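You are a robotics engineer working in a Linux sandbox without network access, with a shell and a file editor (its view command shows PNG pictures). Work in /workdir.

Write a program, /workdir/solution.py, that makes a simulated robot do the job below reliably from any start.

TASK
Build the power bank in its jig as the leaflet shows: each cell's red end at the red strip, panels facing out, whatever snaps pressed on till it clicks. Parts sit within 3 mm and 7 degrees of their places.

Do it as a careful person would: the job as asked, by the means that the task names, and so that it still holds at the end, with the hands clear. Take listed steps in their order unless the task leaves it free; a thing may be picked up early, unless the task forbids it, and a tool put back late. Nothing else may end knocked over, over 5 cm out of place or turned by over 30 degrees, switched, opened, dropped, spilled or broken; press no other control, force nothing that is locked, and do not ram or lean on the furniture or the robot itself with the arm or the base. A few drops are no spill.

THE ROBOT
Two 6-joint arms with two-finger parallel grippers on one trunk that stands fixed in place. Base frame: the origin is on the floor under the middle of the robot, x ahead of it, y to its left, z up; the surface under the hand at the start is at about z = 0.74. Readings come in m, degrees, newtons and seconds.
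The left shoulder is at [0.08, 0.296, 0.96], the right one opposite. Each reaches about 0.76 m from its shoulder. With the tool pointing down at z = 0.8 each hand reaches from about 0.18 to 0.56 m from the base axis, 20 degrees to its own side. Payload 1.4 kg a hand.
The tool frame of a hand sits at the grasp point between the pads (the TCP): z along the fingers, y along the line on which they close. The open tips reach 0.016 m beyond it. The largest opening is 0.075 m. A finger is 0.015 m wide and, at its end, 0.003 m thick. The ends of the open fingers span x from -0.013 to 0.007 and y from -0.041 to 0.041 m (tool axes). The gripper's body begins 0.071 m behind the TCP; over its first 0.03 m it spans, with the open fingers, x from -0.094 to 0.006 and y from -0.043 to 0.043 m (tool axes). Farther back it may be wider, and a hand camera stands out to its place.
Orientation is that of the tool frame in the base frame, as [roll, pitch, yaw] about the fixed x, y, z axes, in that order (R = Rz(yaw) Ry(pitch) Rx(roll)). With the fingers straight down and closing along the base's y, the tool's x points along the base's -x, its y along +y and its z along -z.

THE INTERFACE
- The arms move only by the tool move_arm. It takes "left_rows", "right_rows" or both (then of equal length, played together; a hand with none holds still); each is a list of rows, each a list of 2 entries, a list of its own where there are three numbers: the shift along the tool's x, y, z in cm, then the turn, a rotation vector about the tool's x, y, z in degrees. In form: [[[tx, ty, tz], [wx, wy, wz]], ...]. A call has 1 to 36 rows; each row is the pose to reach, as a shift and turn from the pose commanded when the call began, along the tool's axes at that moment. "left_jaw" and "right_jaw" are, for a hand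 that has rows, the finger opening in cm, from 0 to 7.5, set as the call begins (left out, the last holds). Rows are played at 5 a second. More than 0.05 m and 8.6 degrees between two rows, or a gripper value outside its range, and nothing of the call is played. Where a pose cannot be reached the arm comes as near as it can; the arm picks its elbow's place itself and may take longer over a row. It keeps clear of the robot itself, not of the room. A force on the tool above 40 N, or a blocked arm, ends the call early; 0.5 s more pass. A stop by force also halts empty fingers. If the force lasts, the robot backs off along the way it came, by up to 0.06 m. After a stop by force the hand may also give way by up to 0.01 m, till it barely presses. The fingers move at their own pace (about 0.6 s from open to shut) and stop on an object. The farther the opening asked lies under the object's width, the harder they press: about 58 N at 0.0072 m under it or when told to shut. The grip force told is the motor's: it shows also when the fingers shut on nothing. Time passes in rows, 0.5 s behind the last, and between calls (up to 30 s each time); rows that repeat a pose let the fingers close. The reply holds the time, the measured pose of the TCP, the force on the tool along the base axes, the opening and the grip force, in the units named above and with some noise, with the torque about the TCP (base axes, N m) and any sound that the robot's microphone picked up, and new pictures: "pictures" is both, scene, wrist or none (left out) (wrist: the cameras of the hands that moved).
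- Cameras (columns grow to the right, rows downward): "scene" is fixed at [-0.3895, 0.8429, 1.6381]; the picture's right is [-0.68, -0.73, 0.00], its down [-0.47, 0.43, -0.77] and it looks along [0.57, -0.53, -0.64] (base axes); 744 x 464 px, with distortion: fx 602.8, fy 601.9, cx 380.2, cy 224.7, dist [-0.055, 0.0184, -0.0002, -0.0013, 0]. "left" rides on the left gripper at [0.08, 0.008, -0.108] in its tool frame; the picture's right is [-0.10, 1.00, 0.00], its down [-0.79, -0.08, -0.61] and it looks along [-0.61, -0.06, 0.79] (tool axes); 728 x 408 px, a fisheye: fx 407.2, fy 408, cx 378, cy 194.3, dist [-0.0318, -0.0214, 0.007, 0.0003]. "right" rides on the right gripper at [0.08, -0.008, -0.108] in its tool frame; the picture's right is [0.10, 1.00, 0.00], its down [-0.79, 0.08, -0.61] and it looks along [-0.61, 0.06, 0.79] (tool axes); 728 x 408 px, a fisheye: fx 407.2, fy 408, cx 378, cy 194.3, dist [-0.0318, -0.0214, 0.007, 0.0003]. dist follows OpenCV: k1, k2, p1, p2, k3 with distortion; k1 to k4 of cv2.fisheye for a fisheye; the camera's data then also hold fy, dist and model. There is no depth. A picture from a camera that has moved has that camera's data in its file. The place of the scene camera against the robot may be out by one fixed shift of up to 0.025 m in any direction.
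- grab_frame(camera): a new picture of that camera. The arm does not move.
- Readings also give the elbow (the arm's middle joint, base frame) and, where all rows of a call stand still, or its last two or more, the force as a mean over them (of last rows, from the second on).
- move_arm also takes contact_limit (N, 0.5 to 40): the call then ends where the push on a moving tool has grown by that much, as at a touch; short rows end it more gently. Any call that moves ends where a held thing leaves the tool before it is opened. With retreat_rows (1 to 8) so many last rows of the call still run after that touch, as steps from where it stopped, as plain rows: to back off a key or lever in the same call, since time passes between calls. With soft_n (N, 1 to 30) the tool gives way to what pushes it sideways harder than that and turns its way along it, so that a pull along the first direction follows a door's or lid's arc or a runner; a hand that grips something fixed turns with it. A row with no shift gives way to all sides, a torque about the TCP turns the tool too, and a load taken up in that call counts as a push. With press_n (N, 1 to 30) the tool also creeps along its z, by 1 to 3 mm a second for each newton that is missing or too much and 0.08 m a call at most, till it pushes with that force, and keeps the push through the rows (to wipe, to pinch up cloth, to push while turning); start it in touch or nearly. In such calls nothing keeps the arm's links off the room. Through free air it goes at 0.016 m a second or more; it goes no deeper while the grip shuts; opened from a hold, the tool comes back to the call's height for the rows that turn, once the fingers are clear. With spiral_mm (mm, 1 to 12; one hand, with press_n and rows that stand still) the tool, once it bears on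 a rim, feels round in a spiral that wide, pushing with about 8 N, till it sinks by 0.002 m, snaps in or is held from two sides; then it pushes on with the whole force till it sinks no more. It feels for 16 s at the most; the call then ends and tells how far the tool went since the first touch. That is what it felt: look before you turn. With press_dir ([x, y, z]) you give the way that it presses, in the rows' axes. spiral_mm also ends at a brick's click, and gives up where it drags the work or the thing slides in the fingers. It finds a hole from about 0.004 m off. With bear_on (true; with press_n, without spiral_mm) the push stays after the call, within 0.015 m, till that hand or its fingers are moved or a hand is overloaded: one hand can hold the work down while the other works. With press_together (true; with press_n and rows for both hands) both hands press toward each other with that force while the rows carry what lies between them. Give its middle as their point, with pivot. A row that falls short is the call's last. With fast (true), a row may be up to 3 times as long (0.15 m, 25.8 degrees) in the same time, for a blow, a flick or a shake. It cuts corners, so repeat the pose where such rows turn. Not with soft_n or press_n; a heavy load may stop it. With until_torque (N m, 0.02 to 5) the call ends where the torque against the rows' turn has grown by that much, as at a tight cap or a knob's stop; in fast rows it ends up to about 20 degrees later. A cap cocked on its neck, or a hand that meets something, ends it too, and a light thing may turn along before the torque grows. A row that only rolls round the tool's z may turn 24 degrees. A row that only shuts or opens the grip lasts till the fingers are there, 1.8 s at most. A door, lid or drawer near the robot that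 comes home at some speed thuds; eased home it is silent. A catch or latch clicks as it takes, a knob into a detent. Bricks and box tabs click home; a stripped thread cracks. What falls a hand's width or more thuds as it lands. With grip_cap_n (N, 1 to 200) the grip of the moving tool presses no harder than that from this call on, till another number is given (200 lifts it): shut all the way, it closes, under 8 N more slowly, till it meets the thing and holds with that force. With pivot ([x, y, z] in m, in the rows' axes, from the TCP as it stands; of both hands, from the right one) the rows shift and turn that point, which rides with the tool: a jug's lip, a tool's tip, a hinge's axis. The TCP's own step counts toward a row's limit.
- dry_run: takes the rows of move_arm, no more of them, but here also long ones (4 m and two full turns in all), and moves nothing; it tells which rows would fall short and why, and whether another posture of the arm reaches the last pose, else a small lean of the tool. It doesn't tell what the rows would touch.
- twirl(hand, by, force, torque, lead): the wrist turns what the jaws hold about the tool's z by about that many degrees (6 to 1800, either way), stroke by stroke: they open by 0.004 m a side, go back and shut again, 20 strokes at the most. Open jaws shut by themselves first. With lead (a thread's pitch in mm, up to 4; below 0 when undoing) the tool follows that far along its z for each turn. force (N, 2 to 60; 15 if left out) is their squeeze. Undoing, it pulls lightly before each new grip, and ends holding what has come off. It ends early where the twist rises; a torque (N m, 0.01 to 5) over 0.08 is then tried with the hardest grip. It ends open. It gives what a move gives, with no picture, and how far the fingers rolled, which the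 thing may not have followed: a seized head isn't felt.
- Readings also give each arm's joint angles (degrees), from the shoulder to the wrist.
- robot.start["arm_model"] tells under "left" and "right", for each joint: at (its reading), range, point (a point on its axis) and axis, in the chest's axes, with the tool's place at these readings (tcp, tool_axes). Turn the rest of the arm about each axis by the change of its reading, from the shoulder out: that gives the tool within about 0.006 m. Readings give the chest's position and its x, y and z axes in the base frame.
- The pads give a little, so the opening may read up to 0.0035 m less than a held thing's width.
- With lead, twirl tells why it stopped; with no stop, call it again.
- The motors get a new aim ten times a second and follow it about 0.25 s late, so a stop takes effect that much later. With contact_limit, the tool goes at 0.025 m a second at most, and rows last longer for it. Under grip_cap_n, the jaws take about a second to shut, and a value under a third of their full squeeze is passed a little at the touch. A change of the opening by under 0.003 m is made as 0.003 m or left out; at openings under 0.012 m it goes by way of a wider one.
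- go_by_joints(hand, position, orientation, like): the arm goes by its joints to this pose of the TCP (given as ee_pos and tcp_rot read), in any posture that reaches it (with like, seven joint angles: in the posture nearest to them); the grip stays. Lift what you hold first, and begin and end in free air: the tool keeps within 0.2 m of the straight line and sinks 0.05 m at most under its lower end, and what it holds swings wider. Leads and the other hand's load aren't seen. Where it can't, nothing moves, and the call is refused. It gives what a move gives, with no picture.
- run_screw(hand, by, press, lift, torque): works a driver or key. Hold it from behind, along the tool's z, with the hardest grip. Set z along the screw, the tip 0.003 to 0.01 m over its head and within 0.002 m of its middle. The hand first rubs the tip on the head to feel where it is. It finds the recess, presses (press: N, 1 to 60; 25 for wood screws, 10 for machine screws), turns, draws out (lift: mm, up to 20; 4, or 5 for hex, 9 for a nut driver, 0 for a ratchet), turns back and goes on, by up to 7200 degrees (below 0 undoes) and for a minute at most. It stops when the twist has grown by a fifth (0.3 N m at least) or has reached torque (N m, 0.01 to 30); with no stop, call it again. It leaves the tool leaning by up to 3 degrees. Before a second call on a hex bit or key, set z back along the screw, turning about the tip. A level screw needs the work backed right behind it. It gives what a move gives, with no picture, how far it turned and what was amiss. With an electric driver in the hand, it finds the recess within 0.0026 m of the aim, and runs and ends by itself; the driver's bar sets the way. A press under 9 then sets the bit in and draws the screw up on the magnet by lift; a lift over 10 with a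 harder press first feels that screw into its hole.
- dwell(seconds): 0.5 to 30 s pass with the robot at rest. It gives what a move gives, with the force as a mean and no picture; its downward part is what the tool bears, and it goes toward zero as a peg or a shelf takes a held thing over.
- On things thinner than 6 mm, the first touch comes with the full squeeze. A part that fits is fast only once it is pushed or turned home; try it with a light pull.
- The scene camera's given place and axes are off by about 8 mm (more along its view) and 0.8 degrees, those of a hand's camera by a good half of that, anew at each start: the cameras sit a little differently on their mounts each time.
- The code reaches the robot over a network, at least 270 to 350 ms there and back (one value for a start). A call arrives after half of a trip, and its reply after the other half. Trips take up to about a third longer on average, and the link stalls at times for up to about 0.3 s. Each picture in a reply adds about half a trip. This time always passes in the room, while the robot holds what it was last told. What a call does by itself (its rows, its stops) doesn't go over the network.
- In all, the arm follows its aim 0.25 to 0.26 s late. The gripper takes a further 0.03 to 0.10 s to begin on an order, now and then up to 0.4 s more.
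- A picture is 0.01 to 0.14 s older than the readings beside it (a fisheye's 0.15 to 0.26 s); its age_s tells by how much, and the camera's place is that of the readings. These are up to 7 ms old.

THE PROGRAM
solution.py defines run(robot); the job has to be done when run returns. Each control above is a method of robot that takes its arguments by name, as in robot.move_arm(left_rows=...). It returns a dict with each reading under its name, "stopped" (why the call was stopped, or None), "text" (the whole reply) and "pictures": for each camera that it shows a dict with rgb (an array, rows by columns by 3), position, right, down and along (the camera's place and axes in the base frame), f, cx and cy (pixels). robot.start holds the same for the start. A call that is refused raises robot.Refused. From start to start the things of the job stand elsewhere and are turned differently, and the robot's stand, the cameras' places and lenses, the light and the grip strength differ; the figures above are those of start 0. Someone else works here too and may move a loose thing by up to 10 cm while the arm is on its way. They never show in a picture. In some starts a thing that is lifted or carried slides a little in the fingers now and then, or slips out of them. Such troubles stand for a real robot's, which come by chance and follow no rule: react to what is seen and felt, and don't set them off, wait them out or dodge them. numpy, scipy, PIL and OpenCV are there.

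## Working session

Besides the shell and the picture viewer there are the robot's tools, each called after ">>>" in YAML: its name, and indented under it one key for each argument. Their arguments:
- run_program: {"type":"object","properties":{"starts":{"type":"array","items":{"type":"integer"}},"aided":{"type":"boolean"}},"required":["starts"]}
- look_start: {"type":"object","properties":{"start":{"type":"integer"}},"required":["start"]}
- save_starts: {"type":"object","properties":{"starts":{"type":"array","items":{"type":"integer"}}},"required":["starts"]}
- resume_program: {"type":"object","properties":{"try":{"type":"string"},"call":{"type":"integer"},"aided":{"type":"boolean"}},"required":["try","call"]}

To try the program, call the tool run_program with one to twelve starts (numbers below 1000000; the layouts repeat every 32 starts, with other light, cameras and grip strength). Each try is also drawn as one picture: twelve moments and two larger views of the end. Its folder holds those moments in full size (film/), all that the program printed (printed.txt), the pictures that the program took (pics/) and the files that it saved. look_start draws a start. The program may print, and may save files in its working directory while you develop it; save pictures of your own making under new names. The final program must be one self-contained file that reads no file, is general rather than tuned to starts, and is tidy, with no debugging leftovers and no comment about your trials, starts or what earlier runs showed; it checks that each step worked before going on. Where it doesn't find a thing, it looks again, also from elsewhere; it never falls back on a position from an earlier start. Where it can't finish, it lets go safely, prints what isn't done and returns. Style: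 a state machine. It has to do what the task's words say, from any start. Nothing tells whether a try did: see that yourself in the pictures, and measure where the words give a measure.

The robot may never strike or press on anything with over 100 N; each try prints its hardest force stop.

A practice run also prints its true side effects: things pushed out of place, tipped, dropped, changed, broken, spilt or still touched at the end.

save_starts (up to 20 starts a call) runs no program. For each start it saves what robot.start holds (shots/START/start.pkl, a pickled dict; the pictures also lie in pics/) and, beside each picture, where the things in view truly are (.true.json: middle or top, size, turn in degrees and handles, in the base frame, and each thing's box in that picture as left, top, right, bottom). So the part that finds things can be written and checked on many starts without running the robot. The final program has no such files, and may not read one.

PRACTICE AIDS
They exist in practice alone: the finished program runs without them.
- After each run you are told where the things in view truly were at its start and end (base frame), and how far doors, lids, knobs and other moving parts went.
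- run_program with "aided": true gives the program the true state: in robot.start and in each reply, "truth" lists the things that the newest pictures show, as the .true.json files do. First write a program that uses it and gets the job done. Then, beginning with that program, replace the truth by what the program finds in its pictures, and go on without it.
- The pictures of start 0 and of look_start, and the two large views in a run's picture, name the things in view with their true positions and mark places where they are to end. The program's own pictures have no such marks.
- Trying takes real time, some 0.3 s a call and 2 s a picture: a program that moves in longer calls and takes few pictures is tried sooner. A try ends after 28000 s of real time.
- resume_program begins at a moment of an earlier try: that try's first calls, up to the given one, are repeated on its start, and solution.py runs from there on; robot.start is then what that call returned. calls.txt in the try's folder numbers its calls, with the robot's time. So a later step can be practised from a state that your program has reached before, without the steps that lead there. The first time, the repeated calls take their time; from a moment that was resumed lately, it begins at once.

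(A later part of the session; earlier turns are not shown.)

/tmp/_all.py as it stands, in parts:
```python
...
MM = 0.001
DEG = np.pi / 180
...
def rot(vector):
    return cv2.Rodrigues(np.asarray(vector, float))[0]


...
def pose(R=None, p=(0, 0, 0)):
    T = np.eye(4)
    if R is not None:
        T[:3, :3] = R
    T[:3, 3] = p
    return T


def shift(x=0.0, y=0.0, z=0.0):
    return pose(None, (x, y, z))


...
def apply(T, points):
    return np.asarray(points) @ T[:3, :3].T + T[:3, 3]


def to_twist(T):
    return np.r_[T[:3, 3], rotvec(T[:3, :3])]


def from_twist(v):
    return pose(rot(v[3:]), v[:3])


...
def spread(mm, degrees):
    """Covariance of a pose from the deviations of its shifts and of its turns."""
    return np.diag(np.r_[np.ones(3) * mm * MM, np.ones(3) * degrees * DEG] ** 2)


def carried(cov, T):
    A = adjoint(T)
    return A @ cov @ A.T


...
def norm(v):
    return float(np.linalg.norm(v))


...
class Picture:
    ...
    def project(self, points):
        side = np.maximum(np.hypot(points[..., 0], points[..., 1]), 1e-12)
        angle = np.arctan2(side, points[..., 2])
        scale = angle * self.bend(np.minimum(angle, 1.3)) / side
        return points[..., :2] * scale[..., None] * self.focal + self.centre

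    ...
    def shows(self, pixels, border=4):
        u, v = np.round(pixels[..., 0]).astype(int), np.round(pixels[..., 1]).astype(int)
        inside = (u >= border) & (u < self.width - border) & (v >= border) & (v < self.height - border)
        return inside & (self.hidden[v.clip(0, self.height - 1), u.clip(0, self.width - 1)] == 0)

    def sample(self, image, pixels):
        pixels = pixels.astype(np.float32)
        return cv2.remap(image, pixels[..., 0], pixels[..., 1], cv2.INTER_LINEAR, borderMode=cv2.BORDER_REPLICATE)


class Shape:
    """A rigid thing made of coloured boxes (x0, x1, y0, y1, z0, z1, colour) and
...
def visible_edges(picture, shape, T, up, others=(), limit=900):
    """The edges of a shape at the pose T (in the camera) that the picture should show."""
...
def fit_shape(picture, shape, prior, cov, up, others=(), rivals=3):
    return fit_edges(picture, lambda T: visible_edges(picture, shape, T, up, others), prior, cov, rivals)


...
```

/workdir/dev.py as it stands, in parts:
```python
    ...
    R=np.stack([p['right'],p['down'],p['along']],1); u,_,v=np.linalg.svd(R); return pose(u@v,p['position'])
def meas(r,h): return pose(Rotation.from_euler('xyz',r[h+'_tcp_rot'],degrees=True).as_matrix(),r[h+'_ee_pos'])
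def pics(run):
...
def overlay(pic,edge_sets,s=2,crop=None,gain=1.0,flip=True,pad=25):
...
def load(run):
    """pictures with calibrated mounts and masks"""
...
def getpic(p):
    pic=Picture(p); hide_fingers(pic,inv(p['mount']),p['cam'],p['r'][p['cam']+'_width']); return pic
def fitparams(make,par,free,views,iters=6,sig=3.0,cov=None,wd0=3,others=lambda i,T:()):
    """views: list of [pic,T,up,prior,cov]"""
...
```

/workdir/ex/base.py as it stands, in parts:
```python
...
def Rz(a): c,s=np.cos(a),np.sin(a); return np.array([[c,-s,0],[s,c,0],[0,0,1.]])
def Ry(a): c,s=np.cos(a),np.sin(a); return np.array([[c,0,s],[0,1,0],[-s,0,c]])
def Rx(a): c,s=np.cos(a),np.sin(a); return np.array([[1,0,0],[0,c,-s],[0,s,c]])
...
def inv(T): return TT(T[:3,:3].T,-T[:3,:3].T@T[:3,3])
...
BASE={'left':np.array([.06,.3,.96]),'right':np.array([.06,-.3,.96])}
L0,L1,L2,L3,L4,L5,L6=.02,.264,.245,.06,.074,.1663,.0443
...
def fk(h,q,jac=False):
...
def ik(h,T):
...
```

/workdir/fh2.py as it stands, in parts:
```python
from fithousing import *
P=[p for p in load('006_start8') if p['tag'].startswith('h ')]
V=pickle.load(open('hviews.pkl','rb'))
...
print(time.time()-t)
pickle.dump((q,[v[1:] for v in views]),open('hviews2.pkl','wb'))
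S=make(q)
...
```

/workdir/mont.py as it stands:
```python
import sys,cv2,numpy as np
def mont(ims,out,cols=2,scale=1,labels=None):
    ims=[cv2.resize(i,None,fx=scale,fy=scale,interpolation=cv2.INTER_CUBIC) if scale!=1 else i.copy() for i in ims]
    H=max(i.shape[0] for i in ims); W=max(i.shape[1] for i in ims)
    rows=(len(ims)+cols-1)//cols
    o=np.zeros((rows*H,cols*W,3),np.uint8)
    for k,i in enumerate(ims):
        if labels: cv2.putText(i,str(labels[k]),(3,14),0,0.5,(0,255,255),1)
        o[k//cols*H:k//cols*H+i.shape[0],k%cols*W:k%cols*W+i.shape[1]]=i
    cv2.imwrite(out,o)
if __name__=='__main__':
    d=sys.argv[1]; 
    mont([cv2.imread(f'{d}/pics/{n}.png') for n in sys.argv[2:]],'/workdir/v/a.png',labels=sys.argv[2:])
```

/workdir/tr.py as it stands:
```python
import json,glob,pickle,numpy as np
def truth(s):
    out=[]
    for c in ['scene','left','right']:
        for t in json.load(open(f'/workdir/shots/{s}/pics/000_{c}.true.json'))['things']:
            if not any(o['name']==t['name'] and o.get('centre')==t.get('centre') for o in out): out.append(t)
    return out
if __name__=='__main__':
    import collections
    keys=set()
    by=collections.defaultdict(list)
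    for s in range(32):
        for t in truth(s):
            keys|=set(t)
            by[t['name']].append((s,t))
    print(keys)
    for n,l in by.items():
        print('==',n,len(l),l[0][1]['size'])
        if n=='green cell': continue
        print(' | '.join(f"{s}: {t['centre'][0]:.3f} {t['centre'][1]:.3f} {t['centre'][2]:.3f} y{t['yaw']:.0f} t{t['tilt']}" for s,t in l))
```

View /workdir/v/a.png

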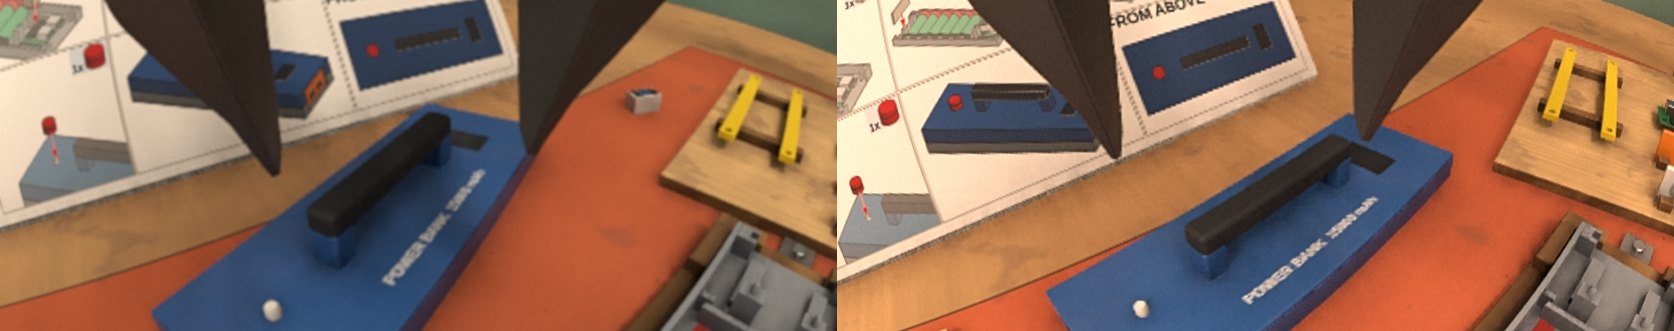

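View /workdir/v/b.png

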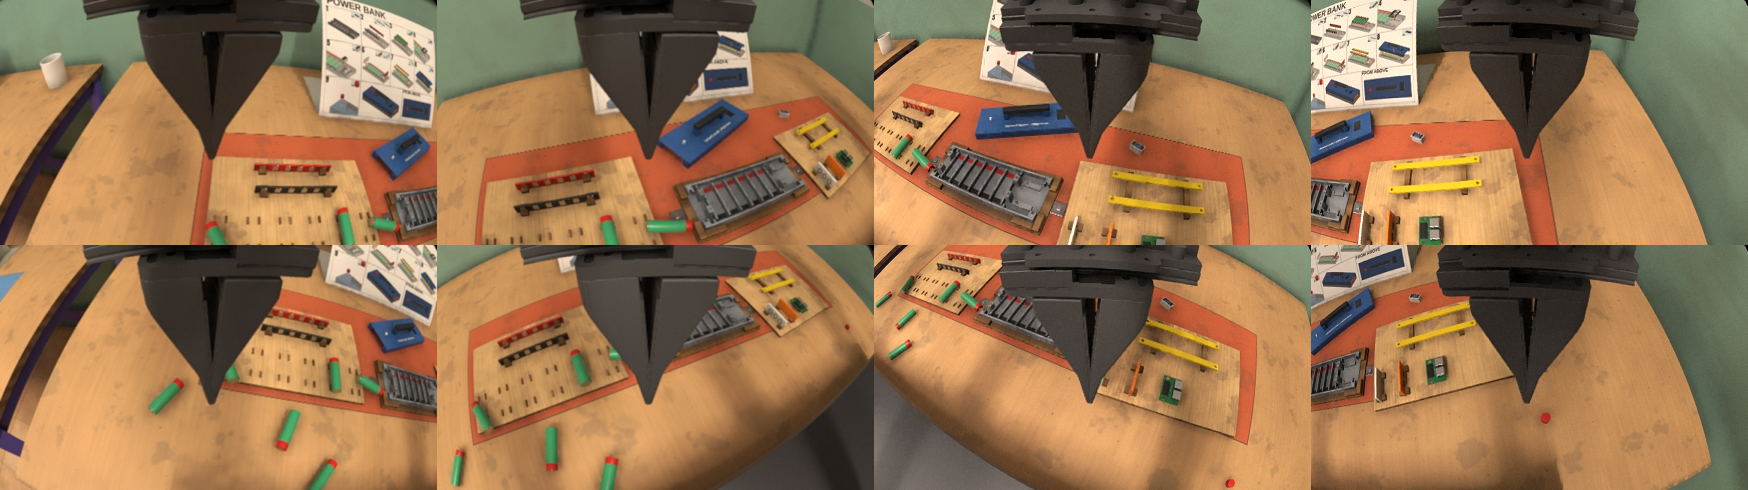

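```bash
cd /workdir && cat > kcal.py <<'E'
from dev import *
exec(open('ex/base.py').read().split('def meas')[0].replace('def inv','def inv_'))
from scipy.optimize import least_squares
P=[p for p in load('006_start8') if p['tag'].startswith('h ')]
q,V=pickle.load(open('hviews2.pkl','rb'))
h=P[0]['cam']; print(h,[t for t in P[0]['truth'] if 'hous' in t['name']])
Q=np.array([ik(h,meas(p['r'],h)) for p in P]); M=P[0]['mount']
def chain(q):
    p=BASE[h].copy(); Ps=[p]; A=[np.array([0,0,1.])]; R=Rz(q[0])
    p=p+R@[L0,0,0]; Ps.append(p); A.append(R[:,1]); R=R@Ry(q[1])
    p=p+R@[0,0,L1]; Ps.append(p); A.append(R[:,1]); R=R@Ry(q[2])
    p=p+R@[-L3,0,L2]; Ps.append(p); A.append(R[:,1]); R=R@Ry(q[3])
    p=p+R@[0,0,L4]; Ps.append(p); A.append(R[:,0]); R=R@Rx(q[4])
    Ps.append(p); A.append(R[:,2]); R=R@Rz(q[5]); 
    return Ps,A,R,p
def grav(q):
    Ps,A,R,p=chain(q)
    ms=[(1,(Ps[1]+Ps[2])/2,1.5),(2,(Ps[2]+Ps[3])/2,1.0),(3,(Ps[3]+Ps[4])/2,.45),(4,p+R@[0,0,.02],.4),(5,p+R@[0.02,0,.06],.7)]
    return np.array([sum(A[j]@np.cross(c-Ps[j],[0,0,-9.81*m]) for k,c,m in ms if k>=j) for j in range(6)])
G=np.array([grav(x) for x in Q])
print(np.c_[deg(Q),G].round(2)[::3])
def res(x,mode):
    H=pose(rot(Z*x[2]),[x[0],x[1],0.74+x[3]]); out=[]
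    for qq,g,v in zip(Q,G,V):
        dq=x[4:10]*DEG+(x[10:16]*g*DEG if mode>0 else 0)+(x[22:28]*np.tanh(g/0.05)*DEG if mode>2 else 0)
        T=fk(h,qq+dq)
        if mode>1: T=T@from_twist(x[16:22]*[MM,MM,MM,DEG,DEG,DEG])
        D=inv(T)@H@inv(v[0])@inv(M)
        out.append(to_twist(D)/[MM,MM,MM,DEG*.3,DEG*.3,DEG*.3])
    return np.r_[np.ravel(out),x[3]/2e-3,x[4:10]/3,x[10:16]/3,x[16:19]/2,x[19:22]/0.5,x[22:28]/2]
for mode in range(4):
    x0=np.r_[.415,.076,-91.5*DEG,0,np.zeros(24)]
    s=least_squares(res,x0,args=(mode,),x_scale=np.r_[1e-3,1e-3,1e-2,1e-3,np.ones(24)])
    r=s.fun[:6*len(Q)].reshape(-1,6)*[1,1,1,.3,.3,.3]
    print(mode,r.std(0).round(2),s.x[:4],'off',s.x[4:10].round(2),'sag',s.x[10:16].round(2),'tool',s.x[16:22].round(2),'play',s.x[22:].round(2))
    if mode in(1,):
        H=pose(rot(Z*s.x[2]),[s.x[0],s.x[1],0.74+s.x[3]])
        dQ=np.array([ik(h,H@inv(v[0])@inv(M)) for v in V])-Q
        print(np.c_[deg(dQ),G[:,1:],deg(np.diff(Q,axis=0,prepend=Q[:1]))].round(2))
E
python kcal.py
```

```text
left []
[[ -17.1    35.89   97.16   47.15    0.37  -17.      0.      9.3     4.29   -0.14   -0.04    0.  ]
 [ -22.24   34.59   99.29   45.84   -0.04   37.36    0.      9.14    4.29   -0.1     0.08   -0.  ]
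 [ -24.71   27.66  111.36   41.49   -0.45  105.09    0.      8.13    4.17    0.02    0.14    0.  ]
 [  -8.98   39.76   94.16   52.73    7.67  -53.36    0.      9.6     4.14   -0.25   -0.17   -0.  ]
 [ -27.6    42.13   85.48   52.25    0.49  -27.7     0.     10.25    4.52   -0.12   -0.07    0.  ]
 [ -32.67   42.18   85.95   51.51   -0.04   26.93    0.     10.25    4.51   -0.11    0.06   -0.  ]
 [ -35.98   35.28   98.78   46.22   -0.22   93.72    0.      9.32    4.38    0.      0.14    0.  ]
 [ -25.03   33.92  101.09   45.42    0.32 -104.92    0.      9.13    4.36    0.02   -0.14   -0.  ]
 [ -43.93   34.87   98.81   31.89  -13.41  -42.3     0.      9.55    4.66    0.27    0.02    0.  ]
 [ -44.79   46.7    78.95   54.95   -0.05   84.81    0.     10.9     4.68   -0.03    0.14    0.  ]
 [ -23.9    39.09  101.82   33.12   24.01 -104.83    0.      9.61    4.22    0.18   -0.32   -0.  ]]
0 [0.76 0.84 0.91 0.22 0.25 0.15] [ 0.41    0.0906 -1.5668 -0.0027] off [-0.    0.04  1.13  1.28 -0.97 -2.71] sag [0. 0. 0. 0. 0. 0.] tool [0. 0. 0. 0. 0. 0.] play [0. 0. 0. 0. 0. 0.]
1 [0.64 0.6  0.72 0.16 0.23 0.14] [ 0.4099  0.0908 -1.5722  0.0003] off [ 0.   -0.9  -0.67  1.92 -1.01 -2.42] sag [-0.    0.06  0.37  0.75  0.16 -0.09] tool [0. 0. 0. 0. 0. 0.] play [0. 0. 0. 0. 0. 0.]
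[[  -0.2    -0.5     0.73    1.98   -1.03   -2.62    9.3     4.29   -0.14   -0.04    0.      0.      0.      0.      0.      0.      0.  ]
 [  -0.14   -0.39    0.83    1.66   -1.11   -2.58   11.39    4.27   -0.55   -0.07   -0.      2.41   20.55  -31.74   27.97    3.9     2.96]
 [  -0.03   -0.38    0.67    2.41   -1.04   -2.5     6.78    4.21    0.33    0.01   -0.     -6.5   -38.96   60.93  -57.11  -11.27   -6.05]
 [   0.04   -0.49    0.98    1.73   -1.07   -2.68    9.14    4.29   -0.1     0.08   -0.     -1.05   17.1   -27.06   27.82    6.95   57.45]
 [   0.13   -0.39    0.77    1.97   -0.86   -2.46    8.75    4.21   -0.07    0.13    0.     -1.71   -2.5     4.96   -1.73    0.02   28.29]
 [   0.11    0.07    0.44    1.95   -0.84   -2.47   10.32    3.99   -0.44    0.26   -0.    -11.51   15.69  -19.14   17.82  -19.97  -13.61]
 [  -0.08   -0.25    0.59    2.22   -0.68   -2.38    8.13    4.17    0.02    0.14    0.     10.74  -20.13   26.25  -20.44   19.54   53.04]
 [  -0.13   -0.05    0.44    1.9    -0.92   -2.53   11.6     4.26   -0.59    0.08   -0.      0.89   31.46  -49.9    36.78   -5.43  -89.51]
 [  -0.22   -0.57    1.18    1.34   -1.1    -2.57    9.92    4.45   -0.39   -0.06   -0.      7.65  -19.3    20.07   -9.42    8.44  -31.19]
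 [  -0.06   -0.42    0.8     1.83   -0.9    -2.3     9.6     4.14   -0.25   -0.17   -0.      7.19   -0.07   12.64  -16.12    5.1   -37.75]
 [   0.38   -0.49    1.02    1.77   -0.57   -2.06    8.31    4.17   -0.     -0.14   -0.     -3.47  -10.76   15.21  -10.7    -7.25  -39.08]
 [   0.17   -0.18    0.38    2.25   -0.64   -2.09    8.73    3.8    -0.15   -0.32    0.     13.98    6.23   -1.83    0.11   23.93   15.04]
 [   0.06   -0.4     0.98    1.9    -1.19   -2.52   10.25    4.52   -0.12   -0.07    0.    -29.13    6.9   -22.06   10.12  -23.86   49.7 ]
 [  -0.03   -0.8     1.89    1.01   -1.19   -2.57   12.23    4.48   -0.52   -0.11   -0.      3.21   22.98  -37.     30.2     6.62    4.41]
 [  -0.04   -0.18    0.76    2.22   -1.16   -2.47    7.98    4.41    0.3     0.02    0.     -9.63  -40.39   66.63  -58.82  -17.75   -9.14]
 [  -0.05   -0.38    1.12    1.49   -1.33   -2.68   10.25    4.51   -0.11    0.06   -0.      1.35   17.47  -29.15   27.88   10.61   59.36]
 [   0.05   -0.2     0.87    1.84   -1.05   -2.57    9.98    4.44   -0.09    0.11    0.     -2.15   -1.8     4.11   -1.36    0.09   27.75]
 [   0.09    0.15    0.55    1.86   -0.98   -2.62   11.83    4.34   -0.51    0.23   -0.     -9.     20.76  -30.68   26.75  -17.56  -11.08]
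 [  -0.13   -0.18    0.81    1.96   -0.79   -2.37    9.32    4.38    0.      0.14    0.      7.84  -25.86   39.4   -30.67   17.29   50.12]
 [  -0.2    -0.58    1.42    1.3    -1.32   -2.56   10.86    4.59   -0.36   -0.1    -0.      9.23   11.92  -29.78   27.09    4.47 -119.77]
 [  -0.01   -0.33    0.91    1.83   -1.04   -2.22   10.22    4.34   -0.18   -0.2    -0.      6.24   -3.79   18.41  -19.4     4.7   -38.84]
 [   0.25   -0.39    0.98    1.96   -0.88   -2.26    9.13    4.36    0.02   -0.14   -0.     -4.52   -9.49   13.69   -8.48   -8.63  -40.03]
 [   0.13   -0.31    0.71    2.23   -0.81   -2.06    8.89    3.99    0.03   -0.33    0.     13.3     1.13    6.4    -9.09   24.56   12.88]
 [   0.13   -0.33    1.25    1.7    -1.13   -2.37   11.55    4.77   -0.11   -0.08    0.    -25.33   17.36  -40.25   23.83  -24.64   55.09]
 [   0.08   -0.1     1.01    2.01   -1.12   -2.27    9.55    4.66    0.27    0.02    0.     -6.87  -17.54   31.56  -28.28  -13.65   -5.35]
 [  -0.19   -0.33    1.41    1.38   -1.42   -2.58   11.72    4.79   -0.12    0.05   -0.      2.37   19.27  -34.79   29.54   13.12   60.45]
 [   0.05   -0.09    1.04    1.77   -1.13   -2.59   11.52    4.73   -0.11    0.1     0.     -1.82   -1.55    4.2    -1.47    0.2    27.98]
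 [   0.02   -0.31    1.33    1.64   -1.01   -2.51   10.9     4.68   -0.03    0.14    0.     -1.42   -5.89   10.72   -5.01    0.04   38.68]
 [  -0.24   -1.39    3.33    0.29   -1.44   -2.63   12.21    4.74   -0.33   -0.12   -0.      9.16   14.25  -35.36   29.18    5.64 -119.58]
 [  -0.14   -0.39    1.31    1.59   -1.34   -2.45   11.26    4.63   -0.11   -0.21   -0.      5.1   -10.07   30.25  -25.78    3.95  -40.17]
 [   0.07   -0.32    1.06    1.99   -0.99   -2.07    9.61    4.22    0.18   -0.32   -0.      6.62  -11.79   27.99  -25.23   14.48  -29.9 ]]
2 [0.59 0.59 0.7  0.17 0.22 0.14] [ 0.4099  0.0908 -1.5732  0.0003] off [-0.   -0.92 -0.97  2.04 -0.97 -2.31] sag [ 0.    0.06  0.43  0.71 -0.29 -0.08] tool [-0.44  0.01  0.48 -0.08 -0.12 -0.06] play [0. 0. 0. 0. 0. 0.]
3 [0.58 0.58 0.69 0.16 0.23 0.14] [ 0.4098  0.0908 -1.5731  0.0004] off [-0.   -0.69 -0.73  2.08 -0.97 -2.32] sag [-0.    0.06  0.45  0.48 -0.07 -0.05] tool [-0.41 -0.01  0.56 -0.07 -0.11 -0.06] play [ 0.   -0.31 -0.33  0.1  -0.03 -0.48]
```

```bash
cd /workdir && cat > fitparts.py <<'E'
from dev import *
WOOD=(190,140,80); CLIP=(125,85,48)
def G(p): return type('P',(),p)
def strip(col):
    def make(p):
        g=G(p); B=[(-70,70,-g.t,g.t,0,g.h,col),(-200,200,-200,200,-1,0,WOOD)]
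        for i in range(6):
            x=(i-2.5)*g.pp; B.append((x-g.pw,x+g.pw,-g.pt,g.pt,g.p0,g.p1,(205,160,95)))
        for s in(-1,1):
            for e in(-1,1): B.append((e*g.c0,e*g.c1,s*g.cy0,s*g.cy1,0,g.ch,CLIP))
        return Shape(B)
    return make,dict(t=1.5,h=18,pp=22.17,pw=4.5,pt=2,p0=4,p1=14,c0=49,c1=61,cy0=2.2,cy1=10,ch=6),9
def panel(col):
    def make(p):
        g=G(p); B=[(-g.t,g.t,-30,30,0,g.h,col),(-200,200,-200,200,-1,0,WOOD)]
        for s in(-1,1):
            for e in(-1,1): B.append((s*g.cx0,s*g.cx1,e*g.c0,e*g.c1,0,g.ch,CLIP))
        return Shape(B)
    return make,dict(t=1.5,h=25,c0=16,c1=28,cx0=2.2,cx1=10,ch=6),12.5
def board():
    def make(p):
        g=G(p); B=[(-g.a,g.a,-24,24,0,g.t,(25,115,55)),(g.s0,g.s1,-g.sw,g.sw,g.t,g.sh,(45,42,42)),(-200,200,-200,200,-9,-8,WOOD)]; C=[]
        for s in(-1,1):
            B.append((g.p0,g.p1,s*g.pa,s*g.pb,g.t,g.ph,(130,122,115))); C.append((2,(g.hx,s*g.hy,g.t),g.hr,0.05,(120,85,50)))
        return Shape(B,C)
    return make,dict(a=17,t=1.6,s0=-14,s1=-3,sw=13,sh=5,p0=4,p1=17,pa=2,pb=15,ph=9,hx=-9,hy=19,hr=2.7),5
def bar():
    def make(p):
        g=G(p); B=[(-80,80,-g.w,g.w,0,g.t,(205,175,20)),(-200,200,-200,200,-9,-8,WOOD)]; C=[]
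        for s in(-1,1):
            C.append((2,(s*g.hx,0,g.t),g.hr,0.05,(85,65,15))); B.append((s*g.r0,s*g.r1,-g.rw,g.rw,-8,0,CLIP))
        return Shape(B,C)
    return make,dict(w=6,t=5,hx=74,hr=2.3,r0=46,r1=56,rw=12),2.5
def cell():
    def make(p):
        g=G(p); C=[(1,(0,(g.c-32.5)/2,9),g.r,(g.c+32.5)/2,(55,160,85)),(1,(0,(g.c+32.5)/2,9),g.r2,(32.5-g.c)/2,(185,30,25)),(1,(0,-32.5,9),g.m,.05,(170,130,90)),(1,(0,32.5,9),g.n,.05,(150,110,75))]
        return Shape([],C)
    return make,dict(c=22,r=9,r2=9.1,m=7,n=4),9
def display():
    def make(p):
        g=G(p); return Shape([(-g.a,g.a,-13.5,13.5,0,g.h,(205,195,180)),(-g.fa,g.fa,-g.fb,g.fb,g.h,g.h+.05,(25,28,35))],step=1)
    return make,dict(a=7,h=14,fa=6,fb=12.5),7
def button():
    def make(p):
        g=G(p); return Shape([],[(2,(0,0,g.h/2),7.5,g.h/2,(200,30,22))],step=1)
    return make,dict(h=11),5.5
def lid():
    def make(p):
        g=G(p); BL=(40,80,140); B=[(-108,108,-g.w,g.w,g.z0,g.h,BL),(g.h0,g.h1,-g.hw,g.hw,g.hz,g.ht,(38,38,36)),(g.w0,g.w1,-g.ww,g.ww,g.h,g.h+.05,(35,36,40))]
        for s in(-1,1): B.append((-108,108,s*g.wi,s*g.w,0,g.z0,BL))
        for x in(g.q0,g.q1): B.append((x-g.qa,x+g.qa,-g.qb,g.qb,g.h,g.hz,BL))
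        return Shape(B,[(2,(g.px,0,g.h+g.ph/2),g.pr,g.ph/2,(215,205,190))])
    return make,dict(w=40,wi=37,z0=14,h=18,h0=-55,h1=45,hw=7,hz=34,ht=44,w0=63,w1=79,ww=14,q0=-46,q1=36,qa=6,qb=6,px=-82,pr=2.2,ph=7),22
M={'red contact strip':strip((190,35,28)),'black contact strip':strip((52,48,45)),'white lamp panel':panel((205,198,185)),'orange port panel':panel((220,100,15)),
   'green circuit board':board(),'yellow cell bar':bar(),'green cell':cell(),'charge display':display(),'red lamp button':button(),'power bank lid':lid()}
def getviews(name,S,zc,runs):
    views=[]
    for run in runs:
        for p in load(run):
            if not p['tag'].startswith(name+'|'): continue
            pic=getpic(p); c=[t for t in p['truth'] if t['name']==name]
            if not c: continue
            t=min(c,key=lambda t:norm(pic.project(apply(inv(p['C']),t['centre']))-[378,130]))
            if t['tilt']>20: continue
            W=pose(rot(Z*t['yaw']*DEG),t['centre'])@shift(z=-zc*MM); T=inv(p['C'])@W
            if not pic.shows(pic.project(T[:3,3])): continue
            cov=carried(spread(5,2),inv(T)@inv(p['mount']))+spread(3,0.5); up=p['C'][2,:3]
            f=fit_shape(pic,S,T,cov,up,rivals=4); views.append([pic,f.T,up,T,cov,f.score,f.count])
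    return views
if __name__=='__main__':
    ims=[]
    for name in sys.argv[1:]:
        name=[n for n in M if name in n][0]; make,par,zc=M[name]
        V=getviews(name,make(par),zc,['007_start25','007_start0','007_start16'])
        print(name,[f'{v[5]:.2f}' for v in V]); m=np.median([v[5] for v in V])
        V=[v[:5] for v in V if v[5]>0.75*m]
        q=fitparams(make,par,list(par),V,iters=7)
        for v in V[1:5:2]: ims.append(overlay(v[0],[visible_edges(v[0],make(q),v[1],v[2])],2,True,pad=8)[:330,:800])
    mont(ims,'v/a.png',4 if max(i.shape[1] for i in ims)<450 else 2)
E
time python fitparts.py white orange circuit green\ cell display button
```

```text
white lamp panel ['0.28', '0.34', '0.35', '0.35', '0.26', '0.30', '0.28', '0.31', '0.27', '0.29', '0.26', '0.30', '0.24', '0.28', '0.24', '0.30', '0.30', '0.27', '0.31', '0.23', '0.21', '0.33', '0.26', '0.31']
score 0.234 0.191 t=1.79 h=25.00(±3.0) c0=16.20 c1=27.93 cx0=2.66 cx1=10.38 ch=6.39
orange port panel ['0.42', '0.36', '0.36', '0.26', '0.27', '0.36', '0.29', '0.29', '0.33', '0.28', '0.32', '0.31', '0.22', '0.21', '0.22', '0.35', '0.34', '0.31', '0.29', '0.23', '0.25', '0.32', '0.25', '0.25']
score 0.251 0.165 t=1.80 h=25.00(±3.0) c0=16.06 c1=27.63 cx0=2.53 cx1=10.16 ch=6.36
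green circuit board ['0.31', '0.22', '0.31', '0.27', '0.23', '0.26', '0.23', '0.25', '0.29', '0.18', '0.30', '0.30', '0.15', '0.20', '0.20', '0.18', '0.29', '0.26', '0.26', '0.23', '0.22', '0.24', '0.21', '0.22']
score 0.23 0.167 a=16.98 t=1.19 s0=-14.81 s1=-3.15 sw=12.90 sh=4.15 p0=2.88 p1=17.21 pa=2.25 pb=16.70 ph=9.62 hx=-9.04 hy=19.56 hr=2.50
green cell ['0.50', '0.52', '0.52', '0.59', '0.56', '0.55', '0.57', '0.57', '0.64', '0.01', '0.65', '0.69', '0.63', '0.54', '0.45', '0.50', '0.54', '0.65', '0.69', '0.63', '0.61', '0.65', '0.50']
score 0.613 0.51 c=22.60 r=8.87 r2=8.84 m=6.98 n=4.21
charge display ['0.56', '0.57', '0.54', '0.53', '0.56', '0.60']
score 0.593 0.537 a=7.08 h=13.82(±0.2) fa=5.65 fb=12.11
red lamp button ['0.75', '0.00', '0.72', '0.70', '0.78', '0.77', '0.70', '0.73', '0.78', '0.65', '0.81', '0.74', '0.61', '0.72', '0.59', '0.65', '0.43', '0.66', '0.62', '0.64', '0.66', '0.62', '0.71']
score 0.698 0.596 h=10.58
real	0m27.246s
user	0m35.332s
sys	0m1.863s
```

View /workdir/v/a.png

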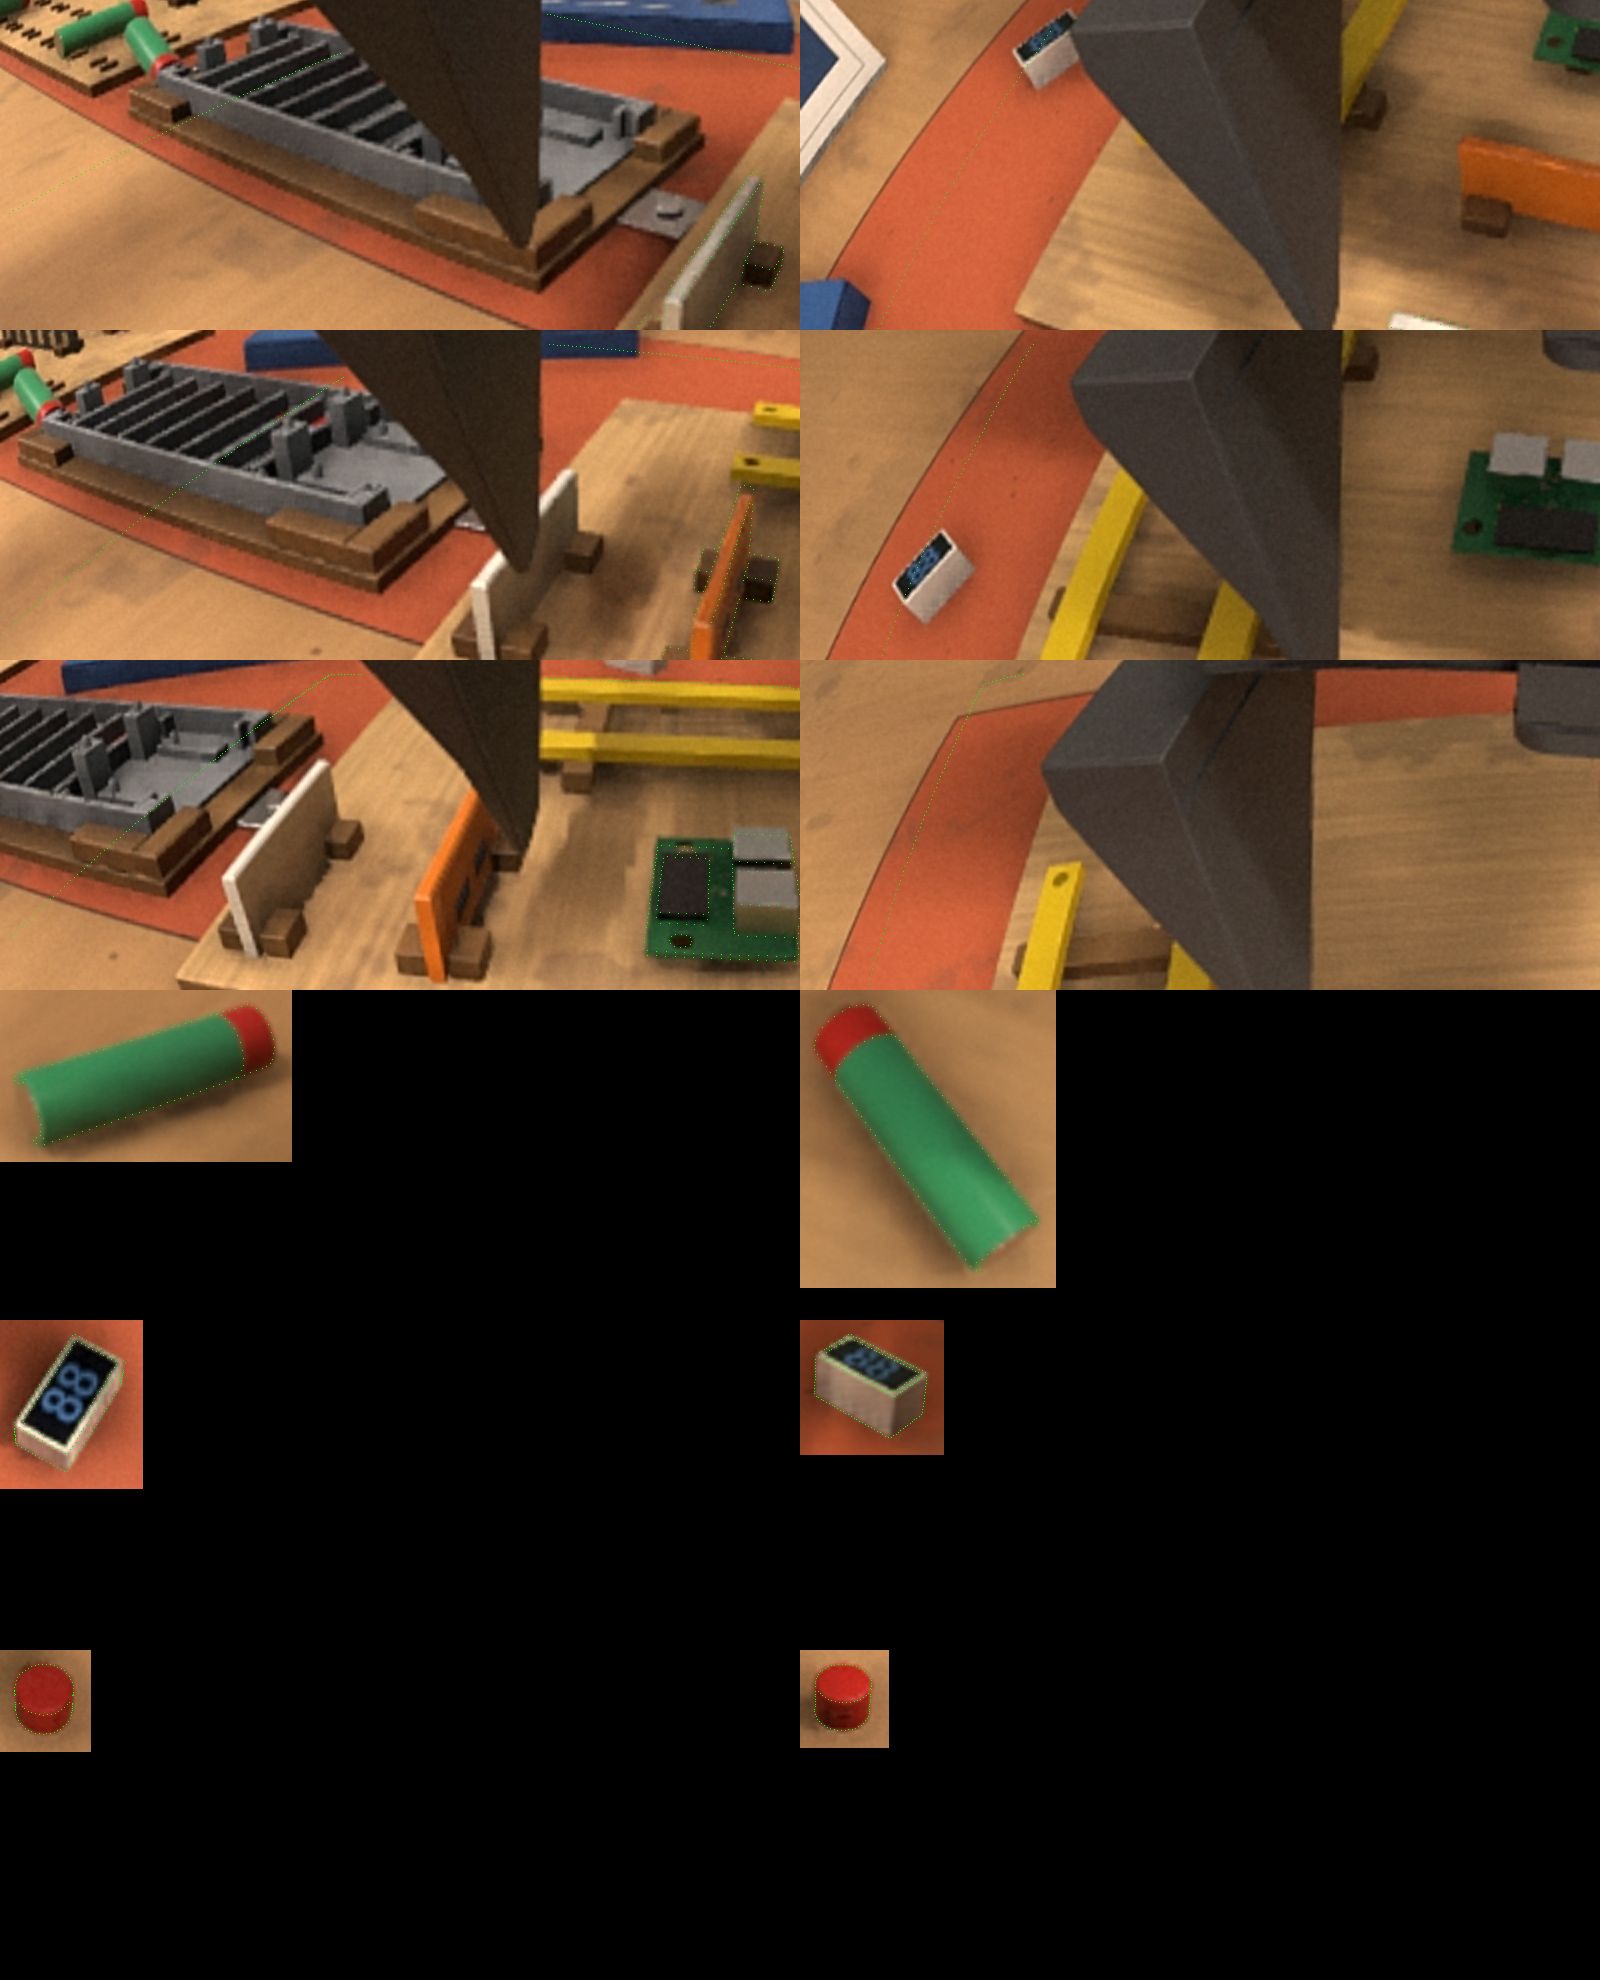

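```bash
cd /workdir && sed -i 's/,(-200,200,-200,200,-1,0,WOOD)//; s/,(-200,200,-200,200,-9,-8,WOOD)//; s/h=25,/h=25.05,/; s/ht=44,/ht=44.05,/' fitparts.py && python fitparts.py white orange circuit red\ con black bar | grep -v "\['" ; cat > t.py <<'E'
from dev import *
from tr import truth
import collections
rel=collections.defaultdict(list)
for s in range(32):
    tr=truth(s); 
    for ref,names in (('green circuit board',('white lamp panel','orange port panel','yellow cell bar')),('red contact strip',('black contact strip','green cell'))):
        b=[t for t in tr if t['name']==ref]
        if not b: continue
        B=pose(rot(Z*b[0]['yaw']*DEG),b[0]['centre'])
        for t in tr:
            if t['name'] in names: rel[t['name']].append(np.r_[apply(inv(B),t['centre'])*1e3,t['yaw']-b[0]['yaw'],t['tilt']])
for n,l in rel.items():
    l=np.array(l)
    if n=='green cell':
        l=l[(abs(l[:,3])<2)&(l[:,2]>0)]; print(n,l[np.argsort(l[:,0])].round(0).tolist())
    elif 'bar' in n:
        m=l[:,1].mean(); print(n,l[l[:,1]<m].mean(0),l[l[:,1]<m].std(0),l[l[:,1]>m].mean(0),l[l[:,1]>m].std(0))
    else: print(n,l.mean(0),l.std(0))
E
python t.py
```

```text
score 0.468 0.335 t=1.83 h=24.06 c0=16.12 c1=27.82 cx0=2.68 cx1=10.44 ch=6.17
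score 0.474 0.333 t=1.85 h=24.16 c0=16.15 c1=27.94 cx0=2.76 cx1=10.54 ch=6.16
score 0.414 0.304 a=16.99 t=0.31 s0=-14.78 s1=-3.21 sw=12.87 sh=3.64 p0=2.72 p1=16.90 pa=2.24 pb=16.73 ph=8.93 hx=-9.03 hy=19.47 hr=2.46
score 0.569 0.484 t=1.69 h=17.13 pp=22.17 pw=4.50(±3.0) pt=1.91 p0=3.44 p1=14.96(±0.2) c0=48.32 c1=61.99 cy0=2.35 cy1=10.30 ch=6.22
score 0.529 0.407 t=1.58 h=17.08 pp=22.17 pw=4.50(±3.0) pt=1.75 p0=3.31 p1=15.04(±0.8) c0=48.25 c1=61.92 cy0=2.50 cy1=10.28 ch=6.10
score 0.392 0.285 w=6.00 t=5.00(±3.0) hx=74.22 hr=2.47 r0=45.62 r1=55.17 rw=12.79
white lamp panel [-114.9537   -0.1973   -1.        0.        0.    ] [0.2844 0.6385 0.     0.     0.    ]
orange port panel [-64.9435  -0.1342  -1.       0.       0.    ] [0.3905 0.5436 0.     0.     0.    ]
yellow cell bar [ 4.9563 75.0507 -3.      0.      0.    ] [0.5302 0.3363 0.     0.     0.    ] [  4.9662 123.0561  -3.       0.       0.    ] [0.6573 0.31   0.     0.     0.    ]
black contact strip [ -0.0845 -45.9903   0.       0.       0.    ] [0.4172 0.287  0.     0.     0.    ]
green cell [[-120.0, -120.0, 1.0, 0.0, 0.0], [-73.0, -120.0, 1.0, 0.0, 0.0], [-73.0, -120.0, 1.0, 0.0, 0.0], [-73.0, -119.0, 1.0, 0.0, 0.0], [-73.0, -120.0, 1.0, 0.0, 0.0], [-73.0, -120.0, 1.0, 0.0, 0.0], [-72.0, -120.0, 1.0, 0.0, 0.0], [-72.0, -120.0, 1.0, 0.0, 0.0], [-72.0, -120.0, 1.0, 0.0, 0.0], [-72.0, -120.0, 1.0, 0.0, 0.0], [-72.0, -120.0, 1.0, 0.0, 0.0], [-72.0, -120.0, 1.0, 0.0, 0.0], [-72.0, -120.0, 1.0, 0.0, 0.0], [-71.0, -120.0, 1.0, 0.0, 0.0], [-25.0, -119.0, 1.0, 0.0, 0.0], [-25.0, -120.0, 1.0, 0.0, 0.0], [-25.0, -120.0, 1.0, 0.0, 0.0], [-24.0, -120.0, 1.0, 0.0, 0.0], [-24.0, -120.0, 1.0, 0.0, 0.0], [-24.0, -120.0, 1.0, 0.0, 0.0], [-24.0, -120.0, 1.0, 0.0, 0.0], [-24.0, -121.0, 1.0, 0.0, 0.0], [-23.0, -120.0, 1.0, 0.0, 0.0],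 [-23.0, -120.0, 1.0, 0.0, 0.0], [23.0, -120.0, 1.0, 0.0, 0.0], [23.0, -120.0, 1.0, 0.0, 0.0], [23.0, -120.0, 1.0, 0.0, 0.0], [23.0, -120.0, 1.0, 0.0, 0.0], [24.0, -120.0, 1.0, 0.0, 0.0], [24.0, -120.0, 1.0, 0.0, 0.0], [24.0, -120.0, 1.0, 0.0, 0.0], [24.0, -120.0, 1.0, 0.0, 0.0], [24.0, -119.0, 1.0, 0.0, 0.0], [24.0, -120.0, 1.0, 0.0, 0.0], [24.0, -119.0, 1.0, 0.0, 0.0], [25.0, -120.0, 1.0, 0.0, 0.0], [25.0, -120.0, 1.0, 0.0, 0.0], [71.0, -121.0, 1.0, 0.0, 0.0], [71.0, -120.0, 1.0, 0.0, 0.0], [71.0, -120.0, 1.0, 0.0, 0.0], [72.0, -120.0, 1.0, 0.0, 0.0], [72.0, -120.0, 1.0, 0.0, 0.0], [72.0, -120.0, 1.0, 0.0, 0.0], [72.0, -120.0, 1.0, 0.0, 0.0], [72.0, -120.0, 1.0, 0.0, 0.0], [72.0, -120.0, 1.0, 0.0, 0.0], [72.0, -119.0, 1.0, 0.0, 0.0], [72.0, -120.0, 1.0, 0.0, 0.0], [72.0, -120.0, 1.0, 0.0, 0.0], [74.0, -119.0, 1.0, 0.0, 0.0]]
```

```bash
cd /workdir && cat > ortho.py <<'E'
from fitparts import *
def ortho(pic,T,x0,x1,y0,y1,z,s=2):
    xs=np.arange(x0,x1,1/s); ys=np.arange(y1,y0,-1/s); g=np.stack(np.broadcast_arrays(xs[None],ys[:,None],z),-1)*MM
    im=pic.sample(pic.rgb,pic.project(apply(T,g)))[...,::-1].copy()
    for x in range(int(np.ceil(x0/50))*50,x1,50):
        for y in range(int(np.ceil(y0/50))*50,y1,50):
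            c=(int((x-x0)*s),int((y1-y)*s)); cv2.drawMarker(im,c,(255,255,0),0,5)
            if x%100==0 and y%100==0: cv2.putText(im,f'{x},{y}',c,0,.35,(255,255,255))
    return im
if __name__=='__main__':
    ims=[]
    P=load('007_start25'); tr=P[0]['truth']
    # left tray
    def tray(name):
        B=[]
        if 'red' in name:
            for y,c in((0,(190,35,28)),(-46,(52,48,45))): B.append((-70,70,y-1.6,y+1.6,0,17.3,c))
        else:
            for y in(75,123): B.append((-75,85,y-6,y+6,8,13,(205,175,20)))
            B+=[(-17,17,-24,24,8,9.6,(25,115,55)),(-116.8,-113.2,-30,30,0,24.2,(205,198,185)),(-66.8,-63.2,-30,30,0,24.2,(220,100,15))]
        return Shape(B)
    for name,h,tag,box in(('red contact strip','left','ov3',(-180,180,-200,70)),('green circuit board','right','ov0',(-160,160,-80,190))):
        t=[t for p in P if p['truth'] for t in p['truth'] if t['name']==name][0]
        p=[p for p in P if p['cam']==h and p['tag']==tag][0]; pic=getpic(p)
        W=pose(rot(Z*t['yaw']*DEG),t['centre'][:2]+[0.748]); T=inv(p['C'])@W
        f=fit_shape(pic,tray(name),T,carried(spread(4,2),inv(T)@inv(p['mount']))+spread(2,0.3),p['C'][2,:3]); print(f.score)
        ims.append(ortho(pic,f.T,*box,0))
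    mont(ims,'v/a.png',2)
E
python ortho.py
```

```text
0.5542107089117831
0.5022792650274271
```

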